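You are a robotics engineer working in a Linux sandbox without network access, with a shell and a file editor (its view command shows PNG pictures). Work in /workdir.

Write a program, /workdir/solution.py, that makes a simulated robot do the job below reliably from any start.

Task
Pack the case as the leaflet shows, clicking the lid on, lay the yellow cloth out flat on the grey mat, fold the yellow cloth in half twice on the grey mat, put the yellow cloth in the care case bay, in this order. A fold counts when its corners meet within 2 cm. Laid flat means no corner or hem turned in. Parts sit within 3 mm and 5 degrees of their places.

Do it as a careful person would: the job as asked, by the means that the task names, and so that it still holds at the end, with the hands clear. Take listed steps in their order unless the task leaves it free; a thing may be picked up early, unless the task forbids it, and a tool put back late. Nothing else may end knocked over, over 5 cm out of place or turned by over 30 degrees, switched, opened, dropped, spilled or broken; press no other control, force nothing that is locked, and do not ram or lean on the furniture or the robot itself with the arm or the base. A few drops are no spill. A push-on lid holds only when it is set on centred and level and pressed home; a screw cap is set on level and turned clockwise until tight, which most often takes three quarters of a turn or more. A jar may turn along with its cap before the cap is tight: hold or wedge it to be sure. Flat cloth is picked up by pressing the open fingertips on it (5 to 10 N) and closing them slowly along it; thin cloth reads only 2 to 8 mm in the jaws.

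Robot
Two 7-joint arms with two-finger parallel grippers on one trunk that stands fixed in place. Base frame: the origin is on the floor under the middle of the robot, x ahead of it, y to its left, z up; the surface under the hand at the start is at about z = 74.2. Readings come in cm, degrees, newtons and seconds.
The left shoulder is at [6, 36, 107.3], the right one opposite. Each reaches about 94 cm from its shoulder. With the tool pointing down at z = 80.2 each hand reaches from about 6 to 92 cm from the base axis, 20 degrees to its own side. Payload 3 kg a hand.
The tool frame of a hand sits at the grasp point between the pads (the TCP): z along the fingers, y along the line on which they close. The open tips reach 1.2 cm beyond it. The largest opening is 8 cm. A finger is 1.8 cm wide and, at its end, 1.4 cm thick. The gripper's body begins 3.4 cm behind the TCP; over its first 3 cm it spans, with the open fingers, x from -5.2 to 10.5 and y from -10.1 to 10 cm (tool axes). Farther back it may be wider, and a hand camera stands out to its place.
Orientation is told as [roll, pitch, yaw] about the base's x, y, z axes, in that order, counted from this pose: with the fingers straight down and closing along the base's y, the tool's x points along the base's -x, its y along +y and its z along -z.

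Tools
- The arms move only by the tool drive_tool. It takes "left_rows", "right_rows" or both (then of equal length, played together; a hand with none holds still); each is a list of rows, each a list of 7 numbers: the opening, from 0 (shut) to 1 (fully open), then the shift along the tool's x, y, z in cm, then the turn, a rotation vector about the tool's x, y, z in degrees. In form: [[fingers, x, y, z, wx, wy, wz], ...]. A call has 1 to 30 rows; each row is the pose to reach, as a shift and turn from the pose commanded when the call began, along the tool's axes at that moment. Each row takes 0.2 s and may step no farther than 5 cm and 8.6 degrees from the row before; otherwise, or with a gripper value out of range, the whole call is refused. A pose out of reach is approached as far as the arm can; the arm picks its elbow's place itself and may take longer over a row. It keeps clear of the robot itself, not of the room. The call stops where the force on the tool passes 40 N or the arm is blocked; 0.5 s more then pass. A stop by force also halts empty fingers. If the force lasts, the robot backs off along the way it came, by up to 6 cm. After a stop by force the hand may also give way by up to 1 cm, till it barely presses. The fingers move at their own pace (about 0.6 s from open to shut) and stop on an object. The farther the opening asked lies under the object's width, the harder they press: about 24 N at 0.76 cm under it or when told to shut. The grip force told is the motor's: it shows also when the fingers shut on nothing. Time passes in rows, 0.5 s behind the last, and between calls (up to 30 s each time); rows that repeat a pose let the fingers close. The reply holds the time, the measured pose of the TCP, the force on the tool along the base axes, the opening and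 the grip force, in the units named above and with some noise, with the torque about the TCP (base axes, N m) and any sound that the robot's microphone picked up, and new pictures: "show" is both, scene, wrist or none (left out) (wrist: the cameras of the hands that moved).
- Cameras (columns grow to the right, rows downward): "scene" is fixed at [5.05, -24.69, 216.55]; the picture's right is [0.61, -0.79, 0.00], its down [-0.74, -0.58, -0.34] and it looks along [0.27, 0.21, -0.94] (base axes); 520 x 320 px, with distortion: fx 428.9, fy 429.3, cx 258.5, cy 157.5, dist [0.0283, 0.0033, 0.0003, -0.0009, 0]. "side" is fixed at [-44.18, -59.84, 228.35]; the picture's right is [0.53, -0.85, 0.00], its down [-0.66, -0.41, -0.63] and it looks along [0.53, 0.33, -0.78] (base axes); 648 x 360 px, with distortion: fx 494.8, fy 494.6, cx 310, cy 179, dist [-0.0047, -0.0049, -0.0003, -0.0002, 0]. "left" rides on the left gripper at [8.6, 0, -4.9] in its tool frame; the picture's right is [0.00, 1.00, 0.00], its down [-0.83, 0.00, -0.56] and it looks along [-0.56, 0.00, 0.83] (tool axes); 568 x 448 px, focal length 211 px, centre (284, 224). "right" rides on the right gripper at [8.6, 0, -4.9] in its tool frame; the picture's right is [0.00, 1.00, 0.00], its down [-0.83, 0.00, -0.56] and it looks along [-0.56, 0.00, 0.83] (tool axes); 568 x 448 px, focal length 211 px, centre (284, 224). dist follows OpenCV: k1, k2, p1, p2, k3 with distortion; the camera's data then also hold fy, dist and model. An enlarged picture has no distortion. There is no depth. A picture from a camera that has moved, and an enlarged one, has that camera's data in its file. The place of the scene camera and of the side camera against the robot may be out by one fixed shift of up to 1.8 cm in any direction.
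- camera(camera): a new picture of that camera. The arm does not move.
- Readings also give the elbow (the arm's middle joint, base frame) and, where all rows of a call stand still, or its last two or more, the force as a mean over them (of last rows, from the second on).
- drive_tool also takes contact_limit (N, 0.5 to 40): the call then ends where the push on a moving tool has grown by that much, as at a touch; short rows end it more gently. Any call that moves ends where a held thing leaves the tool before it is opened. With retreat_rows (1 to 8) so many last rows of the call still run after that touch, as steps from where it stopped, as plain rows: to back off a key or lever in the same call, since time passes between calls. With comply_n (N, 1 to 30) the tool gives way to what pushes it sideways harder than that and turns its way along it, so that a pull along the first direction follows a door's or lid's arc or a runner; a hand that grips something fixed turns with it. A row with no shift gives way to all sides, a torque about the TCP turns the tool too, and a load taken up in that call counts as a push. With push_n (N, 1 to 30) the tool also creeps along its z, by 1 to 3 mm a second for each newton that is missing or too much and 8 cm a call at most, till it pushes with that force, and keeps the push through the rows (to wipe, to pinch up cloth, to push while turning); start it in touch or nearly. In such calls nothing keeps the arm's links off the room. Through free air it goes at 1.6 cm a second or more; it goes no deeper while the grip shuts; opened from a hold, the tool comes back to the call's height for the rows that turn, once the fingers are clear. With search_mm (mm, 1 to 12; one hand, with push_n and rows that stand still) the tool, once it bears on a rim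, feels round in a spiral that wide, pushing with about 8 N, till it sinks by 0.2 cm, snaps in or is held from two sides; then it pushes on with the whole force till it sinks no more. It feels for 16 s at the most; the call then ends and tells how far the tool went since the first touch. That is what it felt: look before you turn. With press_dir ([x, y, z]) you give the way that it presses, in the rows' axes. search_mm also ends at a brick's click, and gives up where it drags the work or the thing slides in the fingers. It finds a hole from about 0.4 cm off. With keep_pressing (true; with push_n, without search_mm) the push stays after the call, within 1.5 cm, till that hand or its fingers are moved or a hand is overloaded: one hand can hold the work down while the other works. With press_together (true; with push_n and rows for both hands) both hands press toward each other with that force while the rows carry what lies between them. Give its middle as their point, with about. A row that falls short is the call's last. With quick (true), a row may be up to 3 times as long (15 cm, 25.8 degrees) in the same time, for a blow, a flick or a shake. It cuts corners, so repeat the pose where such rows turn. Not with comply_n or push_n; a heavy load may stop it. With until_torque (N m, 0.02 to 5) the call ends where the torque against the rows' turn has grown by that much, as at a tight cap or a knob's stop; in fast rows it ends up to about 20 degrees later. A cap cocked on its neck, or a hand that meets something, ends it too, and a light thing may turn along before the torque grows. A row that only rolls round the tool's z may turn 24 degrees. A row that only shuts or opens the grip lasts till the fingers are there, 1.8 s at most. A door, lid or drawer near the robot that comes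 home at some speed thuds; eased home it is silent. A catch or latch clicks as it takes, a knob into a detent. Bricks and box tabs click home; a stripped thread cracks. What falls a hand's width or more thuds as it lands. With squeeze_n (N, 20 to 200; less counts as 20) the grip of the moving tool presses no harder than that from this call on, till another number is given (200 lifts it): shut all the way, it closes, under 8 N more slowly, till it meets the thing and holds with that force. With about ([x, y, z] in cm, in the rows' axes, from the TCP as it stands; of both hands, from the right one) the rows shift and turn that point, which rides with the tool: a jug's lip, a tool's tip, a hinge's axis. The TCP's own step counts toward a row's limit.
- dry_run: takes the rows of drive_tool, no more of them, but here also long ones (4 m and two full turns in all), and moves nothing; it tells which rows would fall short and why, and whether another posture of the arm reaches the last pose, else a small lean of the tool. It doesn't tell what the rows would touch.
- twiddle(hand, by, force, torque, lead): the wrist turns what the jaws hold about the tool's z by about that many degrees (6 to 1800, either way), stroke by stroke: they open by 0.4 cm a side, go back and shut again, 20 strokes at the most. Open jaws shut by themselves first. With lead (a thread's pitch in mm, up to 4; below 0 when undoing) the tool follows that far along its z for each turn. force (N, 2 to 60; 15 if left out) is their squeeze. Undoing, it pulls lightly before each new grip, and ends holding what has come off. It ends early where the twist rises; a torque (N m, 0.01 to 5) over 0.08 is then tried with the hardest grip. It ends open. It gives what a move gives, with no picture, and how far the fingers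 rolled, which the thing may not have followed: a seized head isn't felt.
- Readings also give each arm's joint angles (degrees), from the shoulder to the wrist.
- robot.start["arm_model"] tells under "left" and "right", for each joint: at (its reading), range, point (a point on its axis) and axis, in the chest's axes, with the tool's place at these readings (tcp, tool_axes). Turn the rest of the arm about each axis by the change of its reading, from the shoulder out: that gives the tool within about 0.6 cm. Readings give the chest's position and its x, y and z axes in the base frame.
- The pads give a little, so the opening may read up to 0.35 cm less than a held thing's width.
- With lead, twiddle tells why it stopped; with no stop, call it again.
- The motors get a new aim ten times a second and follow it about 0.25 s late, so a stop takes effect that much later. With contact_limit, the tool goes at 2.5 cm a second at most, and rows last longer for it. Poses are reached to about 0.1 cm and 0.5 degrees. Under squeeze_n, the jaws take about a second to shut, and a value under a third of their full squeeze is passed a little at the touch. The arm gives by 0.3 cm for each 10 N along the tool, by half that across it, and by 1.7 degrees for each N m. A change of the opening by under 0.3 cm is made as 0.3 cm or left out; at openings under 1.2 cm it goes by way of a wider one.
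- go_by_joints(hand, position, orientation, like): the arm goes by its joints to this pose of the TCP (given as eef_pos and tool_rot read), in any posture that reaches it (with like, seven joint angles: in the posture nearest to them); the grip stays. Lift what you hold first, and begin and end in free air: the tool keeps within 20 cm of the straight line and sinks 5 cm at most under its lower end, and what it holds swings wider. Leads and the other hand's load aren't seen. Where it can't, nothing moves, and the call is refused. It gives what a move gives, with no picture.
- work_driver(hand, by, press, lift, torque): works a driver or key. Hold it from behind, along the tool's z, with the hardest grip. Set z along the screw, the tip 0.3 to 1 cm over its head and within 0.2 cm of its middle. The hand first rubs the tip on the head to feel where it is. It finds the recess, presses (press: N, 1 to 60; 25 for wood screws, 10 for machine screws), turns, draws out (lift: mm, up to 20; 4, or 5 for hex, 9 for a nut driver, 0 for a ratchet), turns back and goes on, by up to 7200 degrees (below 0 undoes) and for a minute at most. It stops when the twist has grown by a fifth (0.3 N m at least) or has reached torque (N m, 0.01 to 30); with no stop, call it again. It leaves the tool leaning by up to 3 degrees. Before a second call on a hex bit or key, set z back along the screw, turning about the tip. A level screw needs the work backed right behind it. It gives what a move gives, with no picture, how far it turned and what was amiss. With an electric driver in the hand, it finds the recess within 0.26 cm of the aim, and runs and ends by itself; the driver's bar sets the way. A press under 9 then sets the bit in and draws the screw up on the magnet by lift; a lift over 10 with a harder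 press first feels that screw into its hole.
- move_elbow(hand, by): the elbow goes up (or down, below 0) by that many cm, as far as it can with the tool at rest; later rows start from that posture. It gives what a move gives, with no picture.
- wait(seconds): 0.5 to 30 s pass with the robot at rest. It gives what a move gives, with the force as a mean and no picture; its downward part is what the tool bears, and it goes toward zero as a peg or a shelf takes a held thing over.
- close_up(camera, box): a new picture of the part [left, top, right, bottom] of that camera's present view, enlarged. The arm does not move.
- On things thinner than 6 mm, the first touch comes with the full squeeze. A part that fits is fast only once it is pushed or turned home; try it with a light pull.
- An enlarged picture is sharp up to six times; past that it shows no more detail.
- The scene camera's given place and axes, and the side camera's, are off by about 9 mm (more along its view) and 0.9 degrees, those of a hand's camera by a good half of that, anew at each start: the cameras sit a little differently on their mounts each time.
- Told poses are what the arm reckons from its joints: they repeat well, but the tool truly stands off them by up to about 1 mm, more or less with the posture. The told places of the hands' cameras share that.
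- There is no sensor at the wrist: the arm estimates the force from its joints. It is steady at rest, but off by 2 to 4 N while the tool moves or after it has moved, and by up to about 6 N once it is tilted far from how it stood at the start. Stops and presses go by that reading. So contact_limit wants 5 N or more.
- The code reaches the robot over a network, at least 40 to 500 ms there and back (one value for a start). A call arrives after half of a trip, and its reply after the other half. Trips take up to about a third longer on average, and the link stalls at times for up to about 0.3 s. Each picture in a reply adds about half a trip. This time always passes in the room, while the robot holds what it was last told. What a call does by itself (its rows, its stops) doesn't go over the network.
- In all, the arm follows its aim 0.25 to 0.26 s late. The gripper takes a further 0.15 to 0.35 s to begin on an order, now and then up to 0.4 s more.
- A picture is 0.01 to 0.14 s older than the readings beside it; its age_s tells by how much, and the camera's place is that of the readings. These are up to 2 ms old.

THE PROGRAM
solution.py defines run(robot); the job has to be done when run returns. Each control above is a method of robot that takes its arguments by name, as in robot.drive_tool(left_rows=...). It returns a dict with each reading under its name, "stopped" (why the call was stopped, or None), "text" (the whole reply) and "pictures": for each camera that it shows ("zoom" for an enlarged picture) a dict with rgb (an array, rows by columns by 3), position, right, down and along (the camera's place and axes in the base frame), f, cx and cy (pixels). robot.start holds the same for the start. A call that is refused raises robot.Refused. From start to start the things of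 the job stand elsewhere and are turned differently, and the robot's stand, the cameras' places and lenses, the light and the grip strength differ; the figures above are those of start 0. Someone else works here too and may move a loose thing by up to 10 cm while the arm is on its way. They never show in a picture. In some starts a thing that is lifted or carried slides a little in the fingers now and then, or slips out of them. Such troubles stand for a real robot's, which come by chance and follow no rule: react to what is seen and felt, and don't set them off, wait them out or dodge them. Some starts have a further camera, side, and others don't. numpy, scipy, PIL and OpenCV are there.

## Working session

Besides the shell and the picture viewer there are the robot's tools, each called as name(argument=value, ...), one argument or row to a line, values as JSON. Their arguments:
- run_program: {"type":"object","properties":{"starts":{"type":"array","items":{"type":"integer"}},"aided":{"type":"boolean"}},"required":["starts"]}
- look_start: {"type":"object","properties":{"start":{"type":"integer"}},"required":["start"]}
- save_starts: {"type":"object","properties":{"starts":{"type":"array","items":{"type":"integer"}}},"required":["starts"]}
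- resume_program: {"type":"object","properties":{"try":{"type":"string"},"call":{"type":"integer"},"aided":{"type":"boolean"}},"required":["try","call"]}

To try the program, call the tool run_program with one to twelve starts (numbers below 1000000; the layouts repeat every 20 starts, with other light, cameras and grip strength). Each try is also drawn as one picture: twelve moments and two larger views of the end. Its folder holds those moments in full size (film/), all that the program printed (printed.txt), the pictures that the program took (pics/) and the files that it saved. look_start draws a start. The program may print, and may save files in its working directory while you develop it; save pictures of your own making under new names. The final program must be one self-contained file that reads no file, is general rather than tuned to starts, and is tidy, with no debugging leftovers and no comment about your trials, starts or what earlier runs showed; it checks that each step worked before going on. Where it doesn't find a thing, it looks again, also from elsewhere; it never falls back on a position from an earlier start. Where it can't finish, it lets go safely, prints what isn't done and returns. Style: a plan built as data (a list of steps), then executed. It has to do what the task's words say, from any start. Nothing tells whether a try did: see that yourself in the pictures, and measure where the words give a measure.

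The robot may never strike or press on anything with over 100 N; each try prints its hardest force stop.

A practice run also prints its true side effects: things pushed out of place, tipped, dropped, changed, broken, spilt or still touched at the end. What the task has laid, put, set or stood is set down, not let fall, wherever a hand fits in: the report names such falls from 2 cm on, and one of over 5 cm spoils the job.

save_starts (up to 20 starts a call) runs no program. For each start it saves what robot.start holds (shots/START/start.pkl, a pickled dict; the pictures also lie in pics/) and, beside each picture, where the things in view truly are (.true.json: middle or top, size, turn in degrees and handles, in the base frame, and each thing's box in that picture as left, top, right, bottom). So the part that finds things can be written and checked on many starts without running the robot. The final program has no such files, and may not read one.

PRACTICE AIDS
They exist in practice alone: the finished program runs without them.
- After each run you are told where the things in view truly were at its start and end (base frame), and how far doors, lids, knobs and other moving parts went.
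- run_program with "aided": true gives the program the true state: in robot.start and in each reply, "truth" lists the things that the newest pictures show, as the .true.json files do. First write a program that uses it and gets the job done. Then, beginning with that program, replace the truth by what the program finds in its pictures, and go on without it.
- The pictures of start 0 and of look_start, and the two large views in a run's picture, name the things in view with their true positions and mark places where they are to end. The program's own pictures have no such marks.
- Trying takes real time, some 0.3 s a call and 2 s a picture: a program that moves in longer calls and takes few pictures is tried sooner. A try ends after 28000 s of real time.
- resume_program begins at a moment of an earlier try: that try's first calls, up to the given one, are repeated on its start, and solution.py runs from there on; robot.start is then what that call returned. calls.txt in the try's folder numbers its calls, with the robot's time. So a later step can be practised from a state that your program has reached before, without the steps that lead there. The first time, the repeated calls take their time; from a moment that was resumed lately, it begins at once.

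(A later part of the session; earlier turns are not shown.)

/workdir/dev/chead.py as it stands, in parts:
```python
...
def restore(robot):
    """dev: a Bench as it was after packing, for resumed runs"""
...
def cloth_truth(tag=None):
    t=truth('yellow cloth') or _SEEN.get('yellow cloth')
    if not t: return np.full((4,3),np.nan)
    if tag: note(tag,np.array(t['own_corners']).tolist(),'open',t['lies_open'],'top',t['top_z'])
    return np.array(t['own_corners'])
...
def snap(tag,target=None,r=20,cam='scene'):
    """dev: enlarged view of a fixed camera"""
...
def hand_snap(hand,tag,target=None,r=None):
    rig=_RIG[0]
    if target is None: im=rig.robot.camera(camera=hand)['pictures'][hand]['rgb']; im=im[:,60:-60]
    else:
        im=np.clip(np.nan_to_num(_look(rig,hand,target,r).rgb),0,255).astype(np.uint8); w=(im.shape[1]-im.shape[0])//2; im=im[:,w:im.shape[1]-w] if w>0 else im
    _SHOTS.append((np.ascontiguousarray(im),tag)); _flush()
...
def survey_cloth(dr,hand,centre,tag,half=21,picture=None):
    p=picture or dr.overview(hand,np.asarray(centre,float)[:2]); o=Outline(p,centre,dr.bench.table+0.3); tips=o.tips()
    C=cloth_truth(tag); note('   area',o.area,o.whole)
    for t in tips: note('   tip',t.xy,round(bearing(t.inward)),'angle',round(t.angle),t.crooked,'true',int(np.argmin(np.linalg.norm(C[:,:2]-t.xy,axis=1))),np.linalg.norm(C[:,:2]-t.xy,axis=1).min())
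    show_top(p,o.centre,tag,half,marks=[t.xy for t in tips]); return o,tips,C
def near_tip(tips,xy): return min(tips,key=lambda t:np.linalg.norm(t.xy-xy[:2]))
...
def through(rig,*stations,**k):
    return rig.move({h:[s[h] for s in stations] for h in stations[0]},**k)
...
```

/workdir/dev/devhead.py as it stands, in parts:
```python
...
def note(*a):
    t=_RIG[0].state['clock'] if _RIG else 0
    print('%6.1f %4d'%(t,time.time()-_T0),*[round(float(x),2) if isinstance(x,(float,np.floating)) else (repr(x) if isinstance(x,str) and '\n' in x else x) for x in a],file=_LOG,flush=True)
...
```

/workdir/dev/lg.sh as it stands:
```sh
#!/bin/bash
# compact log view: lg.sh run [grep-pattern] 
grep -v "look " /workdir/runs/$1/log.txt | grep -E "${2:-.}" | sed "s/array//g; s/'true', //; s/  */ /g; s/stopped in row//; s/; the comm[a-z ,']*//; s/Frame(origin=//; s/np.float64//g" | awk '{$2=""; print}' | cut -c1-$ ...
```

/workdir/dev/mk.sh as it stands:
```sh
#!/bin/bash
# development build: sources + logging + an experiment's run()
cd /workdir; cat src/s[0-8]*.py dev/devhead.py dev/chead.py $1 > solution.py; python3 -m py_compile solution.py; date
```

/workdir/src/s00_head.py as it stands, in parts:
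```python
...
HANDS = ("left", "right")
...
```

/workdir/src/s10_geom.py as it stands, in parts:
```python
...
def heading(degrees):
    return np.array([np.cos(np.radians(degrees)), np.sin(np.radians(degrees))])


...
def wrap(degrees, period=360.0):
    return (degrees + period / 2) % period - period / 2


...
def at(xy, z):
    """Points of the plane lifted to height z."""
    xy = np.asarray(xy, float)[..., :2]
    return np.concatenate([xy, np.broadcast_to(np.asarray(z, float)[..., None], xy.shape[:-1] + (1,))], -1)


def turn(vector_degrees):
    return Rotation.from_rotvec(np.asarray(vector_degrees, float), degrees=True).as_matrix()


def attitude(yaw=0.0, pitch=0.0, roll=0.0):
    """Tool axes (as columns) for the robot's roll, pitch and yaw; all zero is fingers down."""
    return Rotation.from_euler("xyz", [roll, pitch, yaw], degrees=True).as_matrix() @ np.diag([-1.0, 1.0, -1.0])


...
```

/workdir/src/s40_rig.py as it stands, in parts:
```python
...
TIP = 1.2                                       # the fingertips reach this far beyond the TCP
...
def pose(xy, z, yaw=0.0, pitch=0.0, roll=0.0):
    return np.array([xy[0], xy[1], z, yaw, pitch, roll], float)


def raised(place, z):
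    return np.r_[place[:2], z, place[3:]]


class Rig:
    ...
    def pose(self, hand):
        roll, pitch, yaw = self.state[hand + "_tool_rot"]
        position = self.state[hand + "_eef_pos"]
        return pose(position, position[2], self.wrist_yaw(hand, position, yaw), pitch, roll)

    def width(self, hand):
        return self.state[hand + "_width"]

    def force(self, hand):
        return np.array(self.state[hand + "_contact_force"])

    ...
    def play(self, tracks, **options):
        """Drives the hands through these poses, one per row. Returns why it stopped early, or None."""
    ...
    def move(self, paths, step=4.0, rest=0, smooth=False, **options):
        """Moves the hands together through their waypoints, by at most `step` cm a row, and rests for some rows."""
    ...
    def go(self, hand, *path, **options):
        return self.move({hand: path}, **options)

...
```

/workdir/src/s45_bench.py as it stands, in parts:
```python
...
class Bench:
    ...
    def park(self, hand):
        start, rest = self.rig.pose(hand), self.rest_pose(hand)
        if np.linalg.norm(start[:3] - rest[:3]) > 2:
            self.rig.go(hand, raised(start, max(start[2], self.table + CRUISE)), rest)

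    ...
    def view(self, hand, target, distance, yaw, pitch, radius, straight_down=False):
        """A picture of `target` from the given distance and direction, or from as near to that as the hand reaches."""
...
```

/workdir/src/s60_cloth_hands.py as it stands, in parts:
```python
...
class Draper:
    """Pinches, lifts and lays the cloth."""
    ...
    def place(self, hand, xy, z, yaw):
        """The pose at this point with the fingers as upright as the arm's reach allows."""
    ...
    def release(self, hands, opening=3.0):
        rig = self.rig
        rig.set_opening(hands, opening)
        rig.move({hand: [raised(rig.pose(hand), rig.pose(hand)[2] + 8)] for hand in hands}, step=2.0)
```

```bash
cd /workdir && python3 - <<'E'
import json,glob,numpy as np
for s in range(20):
    f=glob.glob('shots/%d/pics/*scene*.true.json'%s)[0]
    t=json.load(open(f)); t=t if isinstance(t,list) else t.get('things',t)
    T={x['name']:x for x in t}
    m=np.array(T['grey mat']['top'][:2]); L=np.array([6,36]); R=np.array([6,-36])
    d=lambda S,o:round(float(np.linalg.norm(m+o-S)))
    print(s,m,'L:FL,NL,NR',d(L,[13,13]),d(L,[-13,13]),d(L,[-13,-13]),'R:FR,NR,FL,NL',d(R,[13,-13]),d(R,[-13,-13]),d(R,[13,13]),d(R,[-13,13]))
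print(T['yellow cloth'])
E
tail -5 runs/025_start0/calls.txt | cut -c1-200; dev/lg.sh 025_start0 . 220 | tail -14
```

```text
0 [51.  -3.5] L:FL,NL,NR 64 42 61 R:FR,NR,FL,NL 61 37 74 56
1 [56.  -8.5] L:FL,NL,NR 70 49 68 R:FR,NR,FL,NL 65 40 75 55
2 [51.  -8.5] L:FL,NL,NR 66 45 66 R:FR,NR,FL,NL 60 35 71 52
3 [61.   1.5] L:FL,NL,NR 71 47 63 R:FR,NR,FL,NL 72 49 85 66
4 [ 51.  -13.5] L:FL,NL,NR 69 49 70 R:FR,NR,FL,NL 59 33 68 48
5 [61.  -3.5] L:FL,NL,NR 73 50 67 R:FR,NR,FL,NL 71 46 82 62
6 [56.   1.5] L:FL,NL,NR 67 43 60 R:FR,NR,FL,NL 68 44 81 63
7 [51.  -8.5] L:FL,NL,NR 66 45 66 R:FR,NR,FL,NL 60 35 71 52
8 [ 46.  -13.5] L:FL,NL,NR 64 45 68 R:FR,NR,FL,NL 54 29 64 45
9 [51.  -8.5] L:FL,NL,NR 66 45 66 R:FR,NR,FL,NL 60 35 71 52
10 [56.   1.5] L:FL,NL,NR 67 43 60 R:FR,NR,FL,NL 68 44 81 63
11 [ 46.  -18.5] L:FL,NL,NR 67 50 73 R:FR,NR,FL,NL 53 27 61 41
12 [ 56.  -18.5] L:FL,NL,NR 75 56 77 R:FR,NR,FL,NL 63 37 70 48
13 [51.  -8.5] L:FL,NL,NR 66 45 66 R:FR,NR,FL,NL 60 35 71 52
14 [61.  -3.5] L:FL,NL,NR 73 50 67 R:FR,NR,FL,NL 71 46 82 62
15 [56.  -8.5] L:FL,NL,NR 70 49 68 R:FR,NR,FL,NL 65 40 75 55
16 [61.  -3.5] L:FL,NL,NR 73 50 67 R:FR,NR,FL,NL 71 46 82 62
17 [ 61.  -18.5] L:FL,NL,NR 80 59 80 R:FR,NR,FL,NL 68 42 75 52
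18 [66.  -3.5] L:FL,NL,NR 78 54 70 R:FR,NR,FL,NL 76 51 86 65
19 [56.  -8.5] L:FL,NL,NR 70 49 68 R:FR,NR,FL,NL 65 40 75 55
{'name': 'yellow cloth', 'centre': [62.0, 30.1, 76.3], 'corners': [[58.6, 40.9, 74.1], [66.1, 17.9, 75.0], [70.5, 25.3, 74.1], [62.6, 40.1, 77.3]], 'top_z': 80.7, 'own_corners': [[58.6, 40.9, 74.1], [57.5, 32.2, 75.6], [70.5, 25.3, 74.1], [60.8, 24.8, 77.7]], 'lies_open': 0.19, 'box': [156, 23, 235, 64]}
206 416.3 s drive_tool
207 417.8 s drive_tool
208 422.2 s drive_tool
209 424.9 s drive_tool
210 425.1 s close_up
367.4  restored 009_start0 ([50.92, -3.45]), yaw=0.0)
378.2  RES r 0.14 0.12 0.16 23.8 6.3 None [] -> 0.16 24.3
395.7  RES l 0.18 0.15 0.63 3.1 8.0 None [] -> 0.16 23.3
401.3  hung [[65.9, -16.1, 107.4], [66.9, -13.9, 78.4], [68.5, 14.3, 80.4], [66.0, 12.3, 105.5]] open 0.11 top 107.4
401.3  None [0.16, 0.16] [([-0.5, -4.9, -0.2]), ([-0.1, 5.3, -0.7])]
406.4  laid [[37.2, -16.3, 76.5], [64.7, -14.2, 75.0], [62.7, 15.0, 74.3], [37.0, 11.6, 74.8]] open 0.9 top 76.5
406.4  None [0.18, 0.16]
424.9  flat [[36.1, -16.8, 75.9], [64.6, -14.2, 75.0], [61.9, 15.0, 74.3], [36.2, 10.0, 74.3]] open 0.92 top 75.9
424.9  area 794.7 False
424.9  tip [ 36.36 -17.18] 50 angle 97 0.24 true 0 0.46
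424.9  tip [ 64.61 -14.1 ] 141 angle 87 0.06 true 1 0.1
424.9  tip [61.7 14.95] -125 angle 82 0.11 true 2 0.21
424.9  tip [34.76 9.83] -34 angle 94 0.11 true 3 1.45
```

View /workdir/runs/025_start0/shots.png

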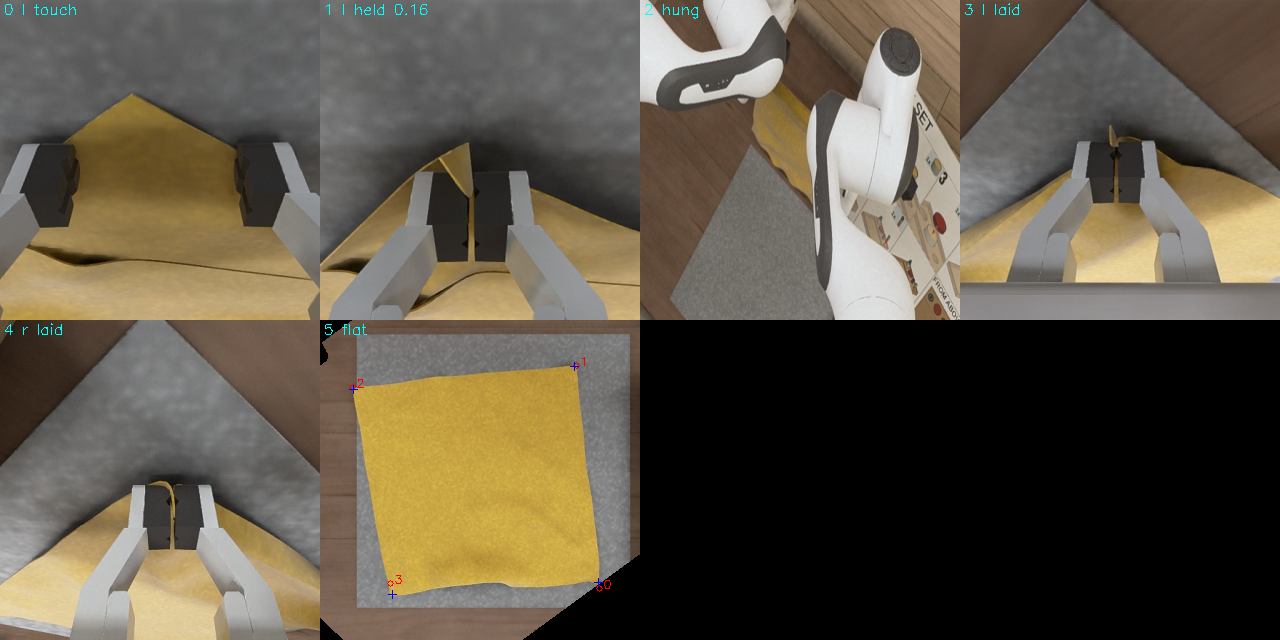

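```bash
cd /workdir && cat >> dev/chead.py <<'E'
def press_drag(dr,moves,push=5,opening=0.,step=.6,tag=''):
    """moves: hand -> (xy0, xy1, yaw)"""
    bench,rig=dr.bench,dr.rig; T=bench.mat_top
    for h in moves: rig.opening[h]=opening
    P={h:dr.place(h,m[0],T+TIP,m[2]) for h,m in moves.items()}
    top=max(T+12,0)
    r=through(rig,{h:raised(rig.pose(h),max(top,rig.pose(h)[2])) for h in P},{h:raised(P[h],top) for h in P},{h:raised(P[h],T+TIP+2) for h in P},{h:raised(P[h],T+TIP+.3) for h in P},step=4,rest=1)
    rig.play({h:[rig.pose(h)]*4 for h in P},push_n=push)
    note('pressed',r,[(rig.pose(h)[2]-T-TIP,rig.force(h)) for h in P])
    r=rig.move({h:[np.r_[m[1],rig.pose(h)[2:]]] for h,m in moves.items()},step=step,rest=1,push_n=push)
    note('dragged',r,[(rig.pose(h)[:2]-moves[h][1],rig.pose(h)[2]-T-TIP,rig.force(h)) for h in P])
    rig.move({h:[raised(rig.pose(h),T+8)] for h in P},step=2.5); return cloth_truth('drag '+tag)
def top_view(dr,tag,hand='right'):
    M=dr.bench.mat.origin; dr.bench.park('left' if hand=='right' else 'right')
    p=dr.bench.view(hand,at(M,dr.bench.table),40,0,25,24,straight_down=True)
    return survey_cloth(dr,hand,M,tag,picture=p)
E
cat > dev/c1.py <<'E'
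TRY='009_start0'
def run(robot):
    bench=restore(robot); rig=bench.rig; dr=Draper(bench); M=bench.mat.origin; T=bench.mat_top
    FR=np.array([64.6,-14.1]); FL=np.array([61.7,14.95])
    a=FR+2.6*heading(141); b=FL+2.6*heading(-127)
    C=press_drag(dr,{'right':(a,M+[14.9,-12.5],45),'left':(b,M+[14.9,13.5],-45)},tag='far')
    o,tips,C=top_view(dr,'far')
    a=near_tip(tips,M+[-15,-15]); b=near_tip(tips,M+[-15,15])
    C=press_drag(dr,{'right':(a.xy+2.6*a.inward,M+[-13.5,-13],45),'left':(b.xy+2.6*b.inward,M+[-13.5,14],-45)},tag='near')
    o,tips,C=top_view(dr,'near')
E
dev/mk.sh dev/c1.py
```

```text
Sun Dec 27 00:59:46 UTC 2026
```

resume_program(
  try="025_start0",
  call=210,
  aided=true,
)

```text
start 0: the program ran to its end; ended at 461 s after 15 calls; force stops 0; side effects: none; picture: runs/026_start0/film.png
truly, at the start (base frame, cm): polish bottle middle [37.8, 37.2, 78.4], turned -79.0 degrees; wax tin middle [44.9, 41.0, 75.8], turned 169.0 degrees; rouge stick middle [46.4, 23.5, 77.0], turned -100.0 degrees; wax brush middle [54.3, 19.7, 77.8], turned 28.0 degrees; red lid middle [35.2, 18.0, 74.6], turned -126.0 degrees; yellow cloth middle [58.6, 31.5, 75.8], its own corners [[55.6, 42.4, 74.1], [55.5, 33.3, 74.1], [69.1, 23.7, 74.1], [48.5, 27.6, 74.1]], 30% lying open; grey mat top [51.0, -3.5, 74.2], turned -90.0 degrees; care case bay top [44.1, -36.0, 74.6], turned -90.0 degrees; pine care case middle [48.0, -36.0, 75.7], turned -90.0 degrees; leaflet middle [79.4, -28.9, 87.3], turned -107.0 degrees
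truly, at the end (base frame, cm): polish bottle middle [58.0, -27.4, 78.9], turned -80.0 degrees; wax tin middle [58.1, -33.9, 76.4], turned -42.0 degrees; rouge stick middle [58.0, -40.1, 77.6], turned -100.0 degrees; wax brush middle [58.0, -44.9, 78.4], turned -22.0 degrees; red lid middle [58.1, -33.9, 77.9], turned -126.0 degrees; yellow cloth middle [50.4, -2.6, 74.3], its own corners [[35.7, -18.0, 74.8], [65.3, -16.5, 74.9], [64.9, 12.5, 74.3], [35.6, 11.5, 74.3]], 99% lying open; grey mat top [51.0, -3.5, 74.2], turned -90.0 degrees; care case bay top [44.1, -36.0, 74.6], turned -90.0 degrees; leaflet middle [79.4, -28.9, 87.3], turned -107.0 degrees
```

```bash
cd /workdir && dev/lg.sh 026_start0 . 220
```

```text
425.1  restored 009_start0 ([50.92, -3.45]), yaw=0.0)
432.3  pressed None [((0.11000000000000232), ([-0.7, 0.5, 6.3])), ((0.14999999999999436), ([ 0. , -0.1, 4.4]))]
435.4  dragged None [(([-0.05, 0.14]), (0.13999999999998924), ([-1.7, 3.9, 6.4])), (([ 0.01, -0.01]), (0.16999999999999038), ([-2.2, 0.3, 3.6]))]
436.7  drag far [[38.4, -17.9, 75.6], [67.5, -17.6, 74.9], [67.3, 12.0, 74.3], [38.2, 10.3, 74.3]] open 0.98 top 75.6
443.6  far [[38.4, -17.9, 75.6], [67.5, -17.6, 74.9], [67.3, 12.0, 74.3], [38.2, 10.3, 74.3]] open 0.98 top 75.6
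443.6  area 849.56 True
443.6  tip [ 38.25 -18. ] 44 angle 90 0.11 true 0 0.18
443.6  tip [ 67.47 -17.57] 139 angle 86 0.07 true 1 0.04
443.6  tip [67.01 11.82] -133 angle 83 0.12 true 2 0.35
443.6  tip [38.82 10.53] -47 angle 91 0.11 true 3 0.66
450.1  pressed None [((0.11000000000000232), ([-2.4, -0.4, 9.7])), ((0.1900000000000006), ([ 0.2, -1. , 1.4]))]
452.9  dragged None [(([0.19, 0.17]), (0.13999999999998924), ([3.3, 3.7, 8. ])), (([ 0.12, -0.1 ]), (0.1900000000000006), ([ 2.3, -3.6, 3.3]))]
454.1  drag near [[35.7, -18.0, 74.8], [65.3, -16.5, 74.9], [64.9, 12.5, 74.3], [35.6, 11.5, 74.3]] open 0.99 top 74.9
460.7  near [[35.7, -18.0, 74.8], [65.3, -16.5, 74.9], [64.9, 12.5, 74.3], [35.6, 11.5, 74.3]] open 0.99 top 74.9
460.7  area 859.56 True
460.7  tip [ 35.78 -17.94] 46 angle 83 0.07 true 0 0.1
460.7  tip [ 65.32 -16.28] 138 angle 87 0.08 true 1 0.22
460.7  tip [64.8 12.21] -133 angle 84 0.08 true 2 0.31
460.7  tip [35.85 11.53] -47 angle 90 0.14 true 3 0.25
```

View /workdir/runs/026_start0/shots.png

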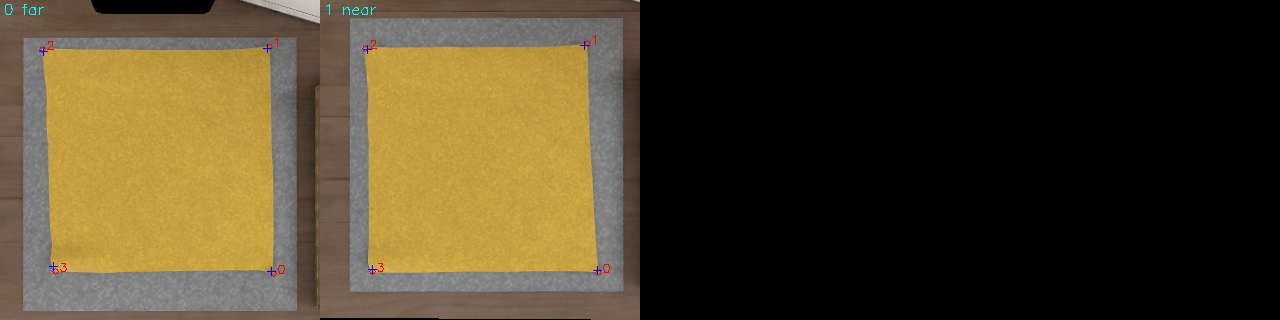

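```bash
cd /workdir && cat >> dev/chead.py <<'E'
def tilted(place,vector):
    axes=turn(vector)@attitude(*place[3:]); roll,pitch,t=Rotation.from_matrix(axes@attitude()).as_euler('xyz',degrees=True)
    return np.r_[place[:3],place[3]+wrap(t-place[3]),pitch,roll]
def pinch2(dr,spots,opening=5.,push=8,rate=1.5,lift=1.0,tag=''):
    """spots: hand -> (xy, yaw); both at once"""
    bench,rig=dr.bench,dr.rig; T=bench.mat_top
    for h in spots: rig.opening[h]=opening
    P={h:(dr.place(h,m[0],T+TIP,m[1]) if len(m)==2 else tilted(dr.place(h,m[0],T+TIP,m[1]),m[2])) for h,m in spots.items()}
    top=T+12
    r=through(rig,{h:raised(rig.pose(h),max(top,rig.pose(h)[2])) for h in P},{h:raised(P[h],top) for h in P},{h:raised(P[h],T+TIP+2) for h in P},{h:raised(P[h],T+TIP+.5) for h in P},step=4,rest=1)
    rig.play({h:[rig.pose(h)]*4 for h in P},push_n=push); z={h:round(rig.pose(h)[2]-T-TIP,2) for h in P}
    O=[*np.linspace(opening,0,2+int(rate*opening)),0,0]
    for h in P: rig.opening[h]=0
    rig.state=rig.robot.drive_tool(**{h+'_rows':[[float(o)/8]+[0.]*6 for o in O] for h in P},push_n=push); w=[rig.width(h) for h in P]; st=rig.state['stopped']
    rig.move({h:[raised(rig.pose(h),T+TIP+lift)] for h in P},step=1,rest=2)
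    note('pinch2',tag,r,z,st,w,'->',[rig.width(h) for h in P]); return all(rig.width(h)>.09 for h in P)
def arc(dr,ends,height,z_end,tilt=(0,0,0),n=12,step=2.5):
    rig=dr.rig; paths={}
    for h,e in ends.items():
        a=rig.pose(h); b=tilted(dr.place(h,e[:2],z_end,e[2] if len(e)>2 else a[3]),np.array(tilt,float))
        t=np.linspace(0,1,n+1)[1:]; s=(1-np.cos(np.pi*t))/2
        path=a+np.outer(s,b-a); path[:,2]+=height*np.sin(np.pi*t)**1.3; paths[h]=path
    return rig.move(paths,step=step,smooth=True,rest=1)
def gaps(tag):
    C=cloth_truth(tag); note('   gaps',{'%d%d'%(i,j):round(float(np.linalg.norm(C[i]-C[j])),1) for i in range(4) for j in range(i) if np.linalg.norm(C[i]-C[j])<10}); return C
E
cat > dev/c1.py <<'E'
TRY='009_start0'
def run(robot):
    bench=restore(robot); rig=bench.rig; dr=Draper(bench); M=bench.mat.origin; T=bench.mat_top
    NR,FR,FL,NL=np.array([[35.7, -18.0], [65.3, -16.5], [64.9, 12.5], [35.6, 11.5]])
    if not pinch2(dr,{'right':(FR+2.4*heading(137),47),'left':(FL+2.4*heading(-133),47)}): return
    for h in HANDS: hand_snap(h,h+' held',rig.pose(h)[:3],6)
    r=arc(dr,{'right':NR+2.4*heading(46),'left':NL+2.4*heading(-45)},9.5,T+TIP+1.2); gaps('arc'); note(r,[rig.width(h) for h in HANDS])
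    for h in HANDS: hand_snap(h,h+' end',rig.pose(h)[:3],7)
    snap('end',at(M,T),25)
    dr.release(HANDS,4.); gaps('released')
    for h in HANDS: hand_snap(h,h+' rel',at(rig.pose(h),T),7)
    top_view(dr,'fold')
E
dev/mk.sh dev/c1.py; tail -1 runs/026_start0/calls.txt
```

```text
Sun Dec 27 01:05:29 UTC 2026
225 460.9 s close_up
```

resume_program(
  try="026_start0",
  call=225,
  aided=true,
)

```text
start 0: the program ran to its end; ended at 495 s after 19 calls; force stops 0; side effects: none; picture: runs/027_start0/film.png
truly, at the start (base frame, cm): polish bottle middle [37.8, 37.2, 78.4], turned -79.0 degrees; wax tin middle [44.9, 41.0, 75.8], turned 169.0 degrees; rouge stick middle [46.4, 23.5, 77.0], turned -100.0 degrees; wax brush middle [54.3, 19.7, 77.8], turned 28.0 degrees; red lid middle [35.2, 18.0, 74.6], turned -126.0 degrees; yellow cloth middle [58.6, 31.5, 75.8], its own corners [[55.6, 42.4, 74.1], [55.5, 33.3, 74.1], [69.1, 23.7, 74.1], [48.5, 27.6, 74.1]], 30% lying open; grey mat top [51.0, -3.5, 74.2], turned -90.0 degrees; care case bay top [44.1, -36.0, 74.6], turned -90.0 degrees; pine care case middle [48.0, -36.0, 75.7], turned -90.0 degrees; leaflet middle [79.4, -28.9, 87.3], turned -107.0 degrees
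truly, at the end (base frame, cm): polish bottle middle [58.0, -27.4, 78.9], turned -80.0 degrees; wax tin middle [58.1, -33.9, 76.4], turned -42.0 degrees; rouge stick middle [58.0, -40.1, 77.6], turned -100.0 degrees; wax brush middle [58.0, -44.9, 78.4], turned -22.0 degrees; red lid middle [58.1, -33.9, 77.9], turned -126.0 degrees; yellow cloth middle [40.4, -3.5, 74.6], its own corners [[37.2, -18.4, 74.7], [39.4, -16.4, 74.6], [39.4, 10.6, 74.5], [37.2, 11.1, 74.3]], 44% lying open; grey mat top [51.0, -3.5, 74.2], turned -90.0 degrees; care case bay top [44.1, -36.0, 74.6], turned -90.0 degrees; leaflet middle [79.4, -28.9, 87.3], turned -107.0 degrees
```

```bash
cd /workdir && dev/lg.sh 027_start0 . 220
```

```text
460.9  restored 009_start0 ([50.92, -3.45]), yaw=0.0)
478.1  pinch2 None {'right': (0.09), 'left': (0.13)} None [0.65, 0.58] -> [0.2, 0.23]
483.0  arc [[37.2, -18.4, 74.7], [38.4, -16.2, 74.5], [38.9, 11.3, 75.1], [37.2, 11.1, 74.3]] open 0.44 top 76.4
483.0  gaps {'10': 2.5, '32': 1.9}
483.0  None [0.23, 0.2]
487.6  released [[37.2, -18.4, 74.7], [39.4, -16.4, 74.6], [39.4, 10.6, 74.5], [37.2, 11.1, 74.3]] open 0.44 top 76.2
487.6  gaps {'10': 3.0, '32': 2.3}
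494.5  fold [[37.2, -18.4, 74.7], [39.4, -16.4, 74.6], [39.4, 10.6, 74.5], [37.2, 11.1, 74.3]] open 0.44 top 76.2
494.5  area 365.26 True
494.5  tip [ 35.19 -17.8 ] 42 angle 91 0.24 true 0 2.09
494.5  tip [ 47.88 -17.75] 135 angle 90 0.05 true 1 8.58
494.5  tip [45.76 11.44] -133 angle 85 0.13 true 2 6.42
494.5  tip [38.04 11.38] -79 angle 153 0.77 true 3 0.89
494.5  tip [34.18 9.45] -33 angle 115 0.77 true 3 3.44
```

View /workdir/runs/027_start0/shots.png

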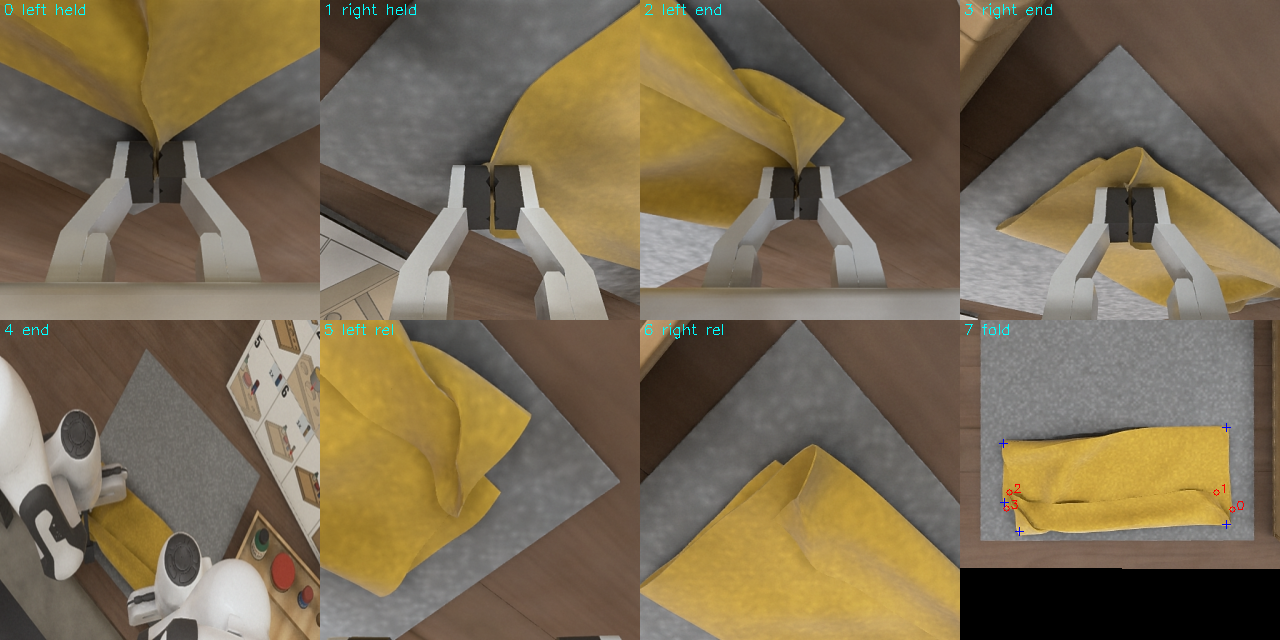

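```bash
cd /workdir && cat >> dev/chead.py <<'E'
def arc(dr,ends,height,z_end,tilt=(0,0,0),n=12,step=2.5,power=1.):
    rig=dr.rig; paths={}
    for h,e in ends.items():
        a=rig.pose(h); b=tilted(dr.place(h,e[:2],z_end,e[2] if len(e)>2 else a[3]),np.array(tilt[h] if isinstance(tilt,dict) else tilt,float))
        t=np.linspace(0,1,n+1)[1:]
        path=a+np.outer(t,b-a); path[:,2]+=height*np.sin(np.pi*t)**power; paths[h]=path
    return rig.move(paths,step=step,smooth=True,rest=1)
E
cat > dev/c1.py <<'E'
TRY='009_start0'
def run(robot):
    bench=restore(robot); rig=bench.rig; dr=Draper(bench); M=bench.mat.origin; T=bench.mat_top
    NR,FR,FL,NL=np.array([[35.7, -18.0], [65.3, -16.5], [64.9, 12.5], [35.6, 11.5]])
    if not pinch2(dr,{'right':(FR+2.4*heading(137),47),'left':(FL+2.0*heading(-133),-43)},lift=.8): return
    gaps('pinched')
    for h in HANDS: hand_snap(h,h+' held',rig.pose(h)[:3],5)
    r=arc(dr,{'right':np.r_[NR+2.*heading(46),135],'left':np.r_[NL+2.*heading(-45),-135]},9.,T+TIP+1.5); gaps('arc'); note(r,[rig.width(h) for h in HANDS])
    for h in HANDS: hand_snap(h,h+' end',rig.pose(h)[:3],6)
    snap('end',at(M,T),25)
    dr.release(HANDS,4.); gaps('released')
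    for h in HANDS: hand_snap(h,h+' rel',at(rig.pose(h),T),7)
    top_view(dr,'fold')
E
dev/mk.sh dev/c1.py
```

```text
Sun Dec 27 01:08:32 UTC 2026
```

resume_program(
  try="026_start0",
  call=225,
  aided=true,
)

```text
start 0: the program ran to its end; ended at 500 s after 21 calls; force stops 0; side effects: none; picture: runs/028_start0/film.png
truly, at the start (base frame, cm): polish bottle middle [37.8, 37.2, 78.4], turned -79.0 degrees; wax tin middle [44.9, 41.0, 75.8], turned 169.0 degrees; rouge stick middle [46.4, 23.5, 77.0], turned -100.0 degrees; wax brush middle [54.3, 19.7, 77.8], turned 28.0 degrees; red lid middle [35.2, 18.0, 74.6], turned -126.0 degrees; yellow cloth middle [58.6, 31.5, 75.8], its own corners [[55.6, 42.4, 74.1], [55.5, 33.3, 74.1], [69.1, 23.7, 74.1], [48.5, 27.6, 74.1]], 30% lying open; grey mat top [51.0, -3.5, 74.2], turned -90.0 degrees; care case bay top [44.1, -36.0, 74.6], turned -90.0 degrees; pine care case middle [48.0, -36.0, 75.7], turned -90.0 degrees; leaflet middle [79.4, -28.9, 87.3], turned -107.0 degrees
truly, at the end (base frame, cm): polish bottle middle [58.0, -27.4, 78.9], turned -80.0 degrees; wax tin middle [58.1, -33.9, 76.4], turned -42.0 degrees; rouge stick middle [58.0, -40.1, 77.6], turned -100.0 degrees; wax brush middle [58.0, -44.9, 78.4], turned -22.0 degrees; red lid middle [58.1, -33.9, 77.9], turned -126.0 degrees; yellow cloth middle [42.2, -2.9, 74.4], its own corners [[36.4, -17.4, 74.5], [35.7, -16.6, 75.6], [34.3, 11.1, 75.0], [37.1, 11.6, 74.3]], 54% lying open; grey mat top [51.0, -3.5, 74.2], turned -90.0 degrees; care case bay top [44.1, -36.0, 74.6], turned -90.0 degrees; leaflet middle [79.4, -28.9, 87.3], turned -107.0 degrees
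```

```bash
cd /workdir && dev/lg.sh 028_start0 . 220
```

```text
460.9  restored 009_start0 ([50.92, -3.45]), yaw=0.0)
477.5  STOP 3 (right hand): the held thing left the toolNone
477.5  pinch2 None {'right': (0.11), 'left': (0.11)} None [0.65, 0.65] -> [0.18, 0.18]
477.5  pinched [[37.1, -17.3, 74.8], [63.7, -14.7, 74.5], [63.5, 10.9, 74.5], [37.1, 11.6, 74.3]] open 0.97 top 76.0
477.5  gaps {}
482.4  arc [[36.4, -17.4, 74.8], [36.9, -16.3, 75.6], [37.0, 9.9, 75.7], [37.0, 11.6, 74.3]] open 0.51 top 77.2
482.4  gaps {'10': 1.4, '32': 2.2}
482.4  None [0.16, 0.18]
487.7  released [[36.4, -17.4, 74.5], [35.7, -16.6, 75.6], [34.3, 11.1, 75.0], [37.1, 11.6, 74.3]] open 0.54 top 76.1
487.7  gaps {'10': 1.5, '32': 2.9}
499.9  fold [[36.4, -17.4, 74.5], [35.7, -16.6, 75.6], [34.3, 11.1, 75.0], [37.1, 11.6, 74.3]] open 0.54 top 76.1
499.9  area 461.6 True
499.9  tip [ 36.03 -17.89] 57 angle 98 0.46 true 0 0.62
499.9  tip [ 48.92 -17.81] 131 angle 86 0.09 true 0 12.53
499.9  tip [49.43 12. ] -131 angle 89 0.08 true 3 12.33
499.9  tip [34.12 11.12] -42 angle 100 0.4 true 2 0.18
```

View /workdir/runs/028_start0/shots.png

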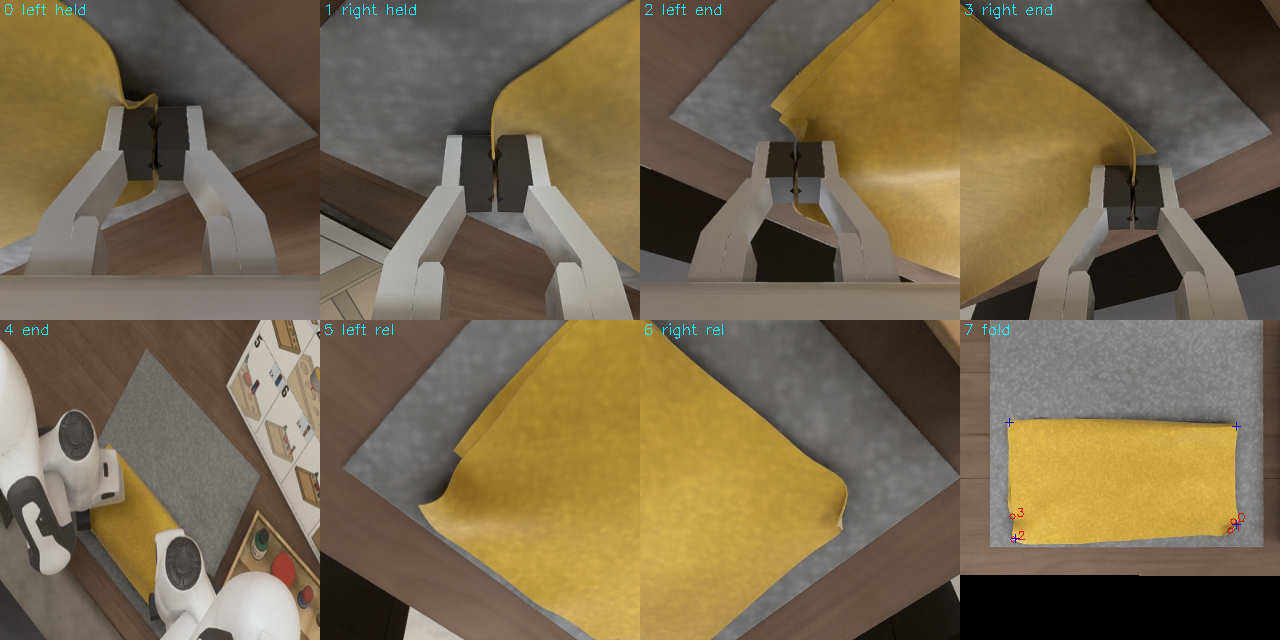

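```bash
cd /workdir && sed -i 's/O=\[\*np.linspace(opening,0,2+int(rate\*opening)),0,0\]/O=[*np.linspace(opening,0,2+int(rate*opening)),0,0,0,0]/' dev/chead.py && cat > dev/c1.py <<'E'
TRY='009_start0'
def run(robot):
    bench=restore(robot); rig=bench.rig; dr=Draper(bench); M=bench.mat.origin; T=bench.mat_top
    NR,FR,FL,NL=np.array([[35.7, -18.0], [65.3, -16.5], [64.9, 12.5], [35.6, 11.5]])
    if not pinch2(dr,{'right':(FR+2.0*heading(137),47),'left':(FL+2.0*heading(-133),-43)},lift=.8): return
    C=gaps('pinched')
    r=arc(dr,{'right':np.r_[C[0,:2]+[2.7,1.4],135],'left':np.r_[C[3,:2]+[2.7,-1.4],-135]},9.,T+TIP+1.5); gaps('arc'); note(r,[rig.width(h) for h in HANDS])
    dr.release(HANDS,4.); gaps('released')
    o,tips,C=top_view(dr,'fold')
    a,b,c,d=[near_tip(tips,M+v).xy for v in ([-15,-15],[0,-15],[-15,15],[0,15])]
    if not pinch2(dr,{'right':((a+b)/2+[0,2.2],0)},lift=.8): return
    gaps('pinched 2'); hand_snap('right','held',rig.pose('right')[:3],9)
    p=rig.pose('right'); e=np.r_[(c+d)/2+[0,-2.2-3],0]; mid=(p[:2]+e[:2])/2
    rig.go('right',pose(mid,T+11),step=2,smooth=True,rest=1); gaps('mid'); snap('mid',at(M,T+3),20); hand_snap('right','mid')
    rig.go('right',pose(e[:2]+[0,-3],T+7),pose(e[:2],T+TIP+1.8),step=2,smooth=True,rest=1); gaps('end'); snap('end',at(M,T+3),20); hand_snap('right','end',rig.pose('right')[:3],9)
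    dr.release(['right'],4.); gaps('released')
    top_view(dr,'fold 2')
E
dev/mk.sh dev/c1.py
```

```text
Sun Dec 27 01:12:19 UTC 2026
```

resume_program(
  try="026_start0",
  call=225,
  aided=true,
)

```text
start 0: the program ran to its end; ended at 524 s after 29 calls; force stops 0; side effects: none; picture: runs/029_start0/film.png
truly, at the start (base frame, cm): polish bottle middle [37.8, 37.2, 78.4], turned -79.0 degrees; wax tin middle [44.9, 41.0, 75.8], turned 169.0 degrees; rouge stick middle [46.4, 23.5, 77.0], turned -100.0 degrees; wax brush middle [54.3, 19.7, 77.8], turned 28.0 degrees; red lid middle [35.2, 18.0, 74.6], turned -126.0 degrees; yellow cloth middle [58.6, 31.5, 75.8], its own corners [[55.6, 42.4, 74.1], [55.5, 33.3, 74.1], [69.1, 23.7, 74.1], [48.5, 27.6, 74.1]], 30% lying open; grey mat top [51.0, -3.5, 74.2], turned -90.0 degrees; care case bay top [44.1, -36.0, 74.6], turned -90.0 degrees; pine care case middle [48.0, -36.0, 75.7], turned -90.0 degrees; leaflet middle [79.4, -28.9, 87.3], turned -107.0 degrees
truly, at the end (base frame, cm): polish bottle middle [58.0, -27.4, 78.9], turned -80.0 degrees; wax tin middle [58.1, -33.9, 76.4], turned -42.0 degrees; rouge stick middle [58.0, -40.1, 77.6], turned -100.0 degrees; wax brush middle [58.0, -44.9, 78.4], turned -22.0 degrees; red lid middle [58.1, -33.9, 77.9], turned -126.0 degrees; yellow cloth middle [41.7, -0.2, 74.9], its own corners [[31.9, -8.8, 74.1], [39.2, 1.5, 74.5], [33.2, 6.6, 75.5], [38.8, 10.4, 74.3]], 36% lying open; grey mat top [51.0, -3.5, 74.2], turned -90.0 degrees; care case bay top [44.1, -36.0, 74.6], turned -90.0 degrees; leaflet middle [79.4, -28.9, 87.3], turned -107.0 degrees
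```

```bash
cd /workdir && dev/lg.sh 029_start0 . 220; grep -n close_up runs/029_start0/calls.txt | tail -7
```

```text
460.9  restored 009_start0 ([50.92, -3.45]), yaw=0.0)
478.4  pinch2 None {'right': (0.11), 'left': (0.1)} None [0.63, 0.67] -> [0.2, 0.18]
478.4  pinched [[37.2, -17.4, 74.8], [63.4, -15.4, 76.4], [63.4, 10.8, 74.5], [37.8, 11.5, 74.3]] open 0.93 top 76.4
478.4  gaps {}
482.7  arc [[35.2, -17.6, 74.9], [40.3, -16.4, 77.5], [40.6, 9.8, 75.6], [38.5, 11.3, 74.3]] open 0.45 top 77.5
482.7  gaps {'10': 5.8, '32': 2.9}
482.7  None [0.18, 0.2]
486.8  released [[35.2, -17.6, 74.9], [36.8, -16.8, 76.1], [36.4, 9.1, 76.0], [38.5, 11.3, 74.3]] open 0.48 top 76.7
486.8  gaps {'10': 2.2, '32': 3.5}
498.2  fold [[35.2, -17.6, 74.9], [36.8, -16.8, 76.1], [36.4, 9.1, 76.0], [38.5, 11.3, 74.3]] open 0.48 top 76.7
498.2  area 405.82 True
498.2  tip [ 35.15 -17.5 ] 29 angle 102 0.62 true 0 0.12
498.2  tip [ 38.48 -18.78] 86 angle 174 0.34 true 1 2.6
498.2  tip [ 47.96 -19.37] 127 angle 84 0.06 true 1 11.45
498.2  tip [50.88 10.67] -135 angle 81 0.16 true 3 12.39
498.2  tip [39.64 11.49] -81 angle 148 0.46 true 3 1.16
498.2  tip [36.11 9.71] -29 angle 117 0.41 true 2 0.67
510.7  pinch2 None {'right': (0.15)} None [0.22] -> [0.22]
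510.7  pinched 2 [[35.4, -17.6, 75.0], [38.3, -18.7, 74.4], [33.2, 6.5, 75.5], [38.8, 10.4, 74.3]] open 0.48 top 76.8
510.7  gaps {'10': 3.2, '32': 6.9}
513.9  mid [[35.0, -17.6, 75.4], [39.2, -8.4, 83.8], [33.2, 6.6, 75.5], [38.8, 10.4, 74.3]] open 0.42 top 85.4
513.9  gaps {'32': 6.9}
517.7  end [[32.4, -8.8, 74.2], [39.9, 2.0, 76.1], [33.2, 6.6, 75.5], [38.8, 10.4, 74.3]] open 0.33 top 77.8
517.7  gaps {'21': 8.1, '31': 8.7, '32': 6.9}
521.6  released [[31.9, -8.8, 74.1], [39.2, 1.5, 74.5], [33.2, 6.6, 75.5], [38.8, 10.4, 74.3]] open 0.36 top 78.4
521.6  gaps {'21': 7.9, '31': 8.9, '32': 6.9}
524.1  fold 2 [[31.9, -8.8, 74.1], [39.2, 1.5, 74.5], [33.2, 6.6, 75.5], [38.8, 10.4, 74.3]] open 0.36 top 78.4
524.1  area 292.07 True
524.1  tip [ 34.68 -11.46] 69 angle 108 0.18 true 0 3.85
524.1  tip [49.07 -5.37] 148 angle 115 0.12 true 1 12.03
524.1  tip [49.07 9.27] -140 angle 91 0.2 true 3 10.33
524.1  tip [39.09 10.36] -68 angle 115 0.81 true 3 0.3
524.1  tip [32.77 6.84] -42 angle 96 0.12 true 2 0.49
524.1  tip [33.36 -3.44] 6 angle 174 1.19 true 0 5.56
524.1  tip [32.34 -8.3 ] -4 angle 99 0.14 true 0 0.67
225:225 460.9 s close_up
238:238 498.4 s close_up
243:243 510.9 s close_up
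246:246 514.4 s close_up
249:249 517.9 s close_up
250:250 518.2 s close_up
254:254 524.2 s close_up
```

View /workdir/runs/029_start0/shots.png

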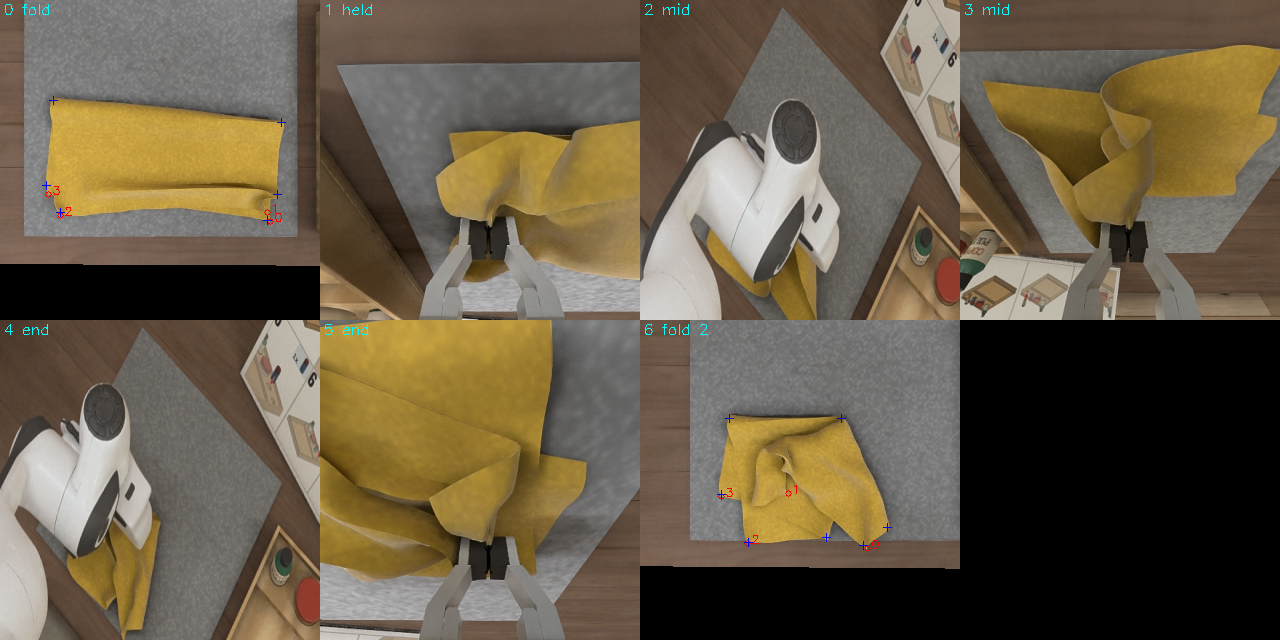

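```bash
cd /workdir && cat >> dev/chead.py <<'E'
def variant():
    import os
    f='/workdir/dev/variant'; k=int(open(f).read()) if os.path.exists(f) else 0
    open(f,'w').write(str(k+1)); return k
E
cat > dev/sheet.py <<'E'
import sys,cv2,numpy as np,glob
# sheet.py cols size run1 run2 ... : all shots of these runs in one picture
cols,S=int(sys.argv[1]),int(sys.argv[2]); T=[]
for r in sys.argv[3:]:
    for f in sorted(glob.glob('/workdir/runs/%s*/shots.png'%r)):
        im=cv2.imread(f)
        for i in range(im.shape[0]//320):
            for j in range(4):
                t=im[i*320:i*320+320,j*320:j*320+320]
                if t.max()>0:
                    t=cv2.resize(t,(S,S),interpolation=cv2.INTER_AREA); cv2.putText(t,f.split('/')[-2].replace('start',''),(3,S-5),0,0.45,(255,255,255),1); T.append(t)
T+=[np.zeros((S,S,3),np.uint8)]*(-len(T)%cols)
cv2.imwrite('/workdir/v/s.png',np.vstack([np.hstack(T[i:i+cols]) for i in range(0,len(T),cols)]))
E
cat > dev/c1.py <<'E'
TRY='009_start0'
def run(robot):
    bench=restore(robot); rig=bench.rig; dr=Draper(bench); M=bench.mat.origin; T=bench.mat_top
    def test(h,xy,yaw,tag,**k):
        bench.park(HANDS[1-HANDS.index(h)])
        pinch2(dr,{h:(np.array(xy),yaw)},lift=.8,tag=tag,**k); cloth_truth('   pinched')
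        rig.go(h,raised(rig.pose(h),T+5),step=1.5,rest=2); cloth_truth('   lifted'); note('   w',rig.width(h)); hand_snap(h,tag,rig.pose(h)[:3]-[0,0,2],7)
        rig.go(h,raised(rig.pose(h),T+2),step=1.5); dr.release([h],4)
    test('right',np.array([36.,-17.6])+2.6*heading(45),45,'across 10N',push=10)
    test('left',[42.5,10.],-90,'along edge 4cm 20N',push=20,opening=4)
    test('right',[42.5,-5.],0,'interior 3cm 10N',push=10,opening=3)
E
dev/mk.sh dev/c1.py; tail -1 runs/028_start0/calls.txt
```

```text
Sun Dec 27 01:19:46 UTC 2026
246 500.1 s close_up
```

resume_program(
  try="028_start0",
  call=246,
  aided=true,
)

```text
start 0: the program ran to its end; ended at 563 s after 30 calls; force stops 4, the hardest at 40 N; side effects: none; picture: runs/030_start0/film.png
truly, at the start (base frame, cm): polish bottle middle [37.8, 37.2, 78.4], turned -79.0 degrees; wax tin middle [44.9, 41.0, 75.8], turned 169.0 degrees; rouge stick middle [46.4, 23.5, 77.0], turned -100.0 degrees; wax brush middle [54.3, 19.7, 77.8], turned 28.0 degrees; red lid middle [35.2, 18.0, 74.6], turned -126.0 degrees; yellow cloth middle [58.6, 31.5, 75.8], its own corners [[55.6, 42.4, 74.1], [55.5, 33.3, 74.1], [69.1, 23.7, 74.1], [48.5, 27.6, 74.1]], 30% lying open; grey mat top [51.0, -3.5, 74.2], turned -90.0 degrees; care case bay top [44.1, -36.0, 74.6], turned -90.0 degrees; pine care case middle [48.0, -36.0, 75.7], turned -90.0 degrees; leaflet middle [79.4, -28.9, 87.3], turned -107.0 degrees
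truly, at the end (base frame, cm): polish bottle middle [58.0, -27.4, 78.9], turned -80.0 degrees; wax tin middle [58.1, -33.9, 76.4], turned -42.0 degrees; rouge stick middle [58.0, -40.1, 77.6], turned -100.0 degrees; wax brush middle [58.0, -44.9, 78.4], turned -22.0 degrees; red lid middle [58.1, -33.9, 77.9], turned -126.0 degrees; yellow cloth middle [42.2, -3.6, 74.5], its own corners [[36.3, -17.3, 74.6], [36.4, -17.1, 75.9], [33.6, 9.2, 74.3], [36.8, 10.8, 74.3]], 51% lying open; grey mat top [51.0, -3.5, 74.2], turned -90.0 degrees; care case bay top [44.1, -36.0, 74.6], turned -90.0 degrees; pine care case middle [48.0, -36.0, 75.7], turned -90.0 degrees; leaflet middle [79.4, -28.9, 87.3], turned -107.0 degrees
```

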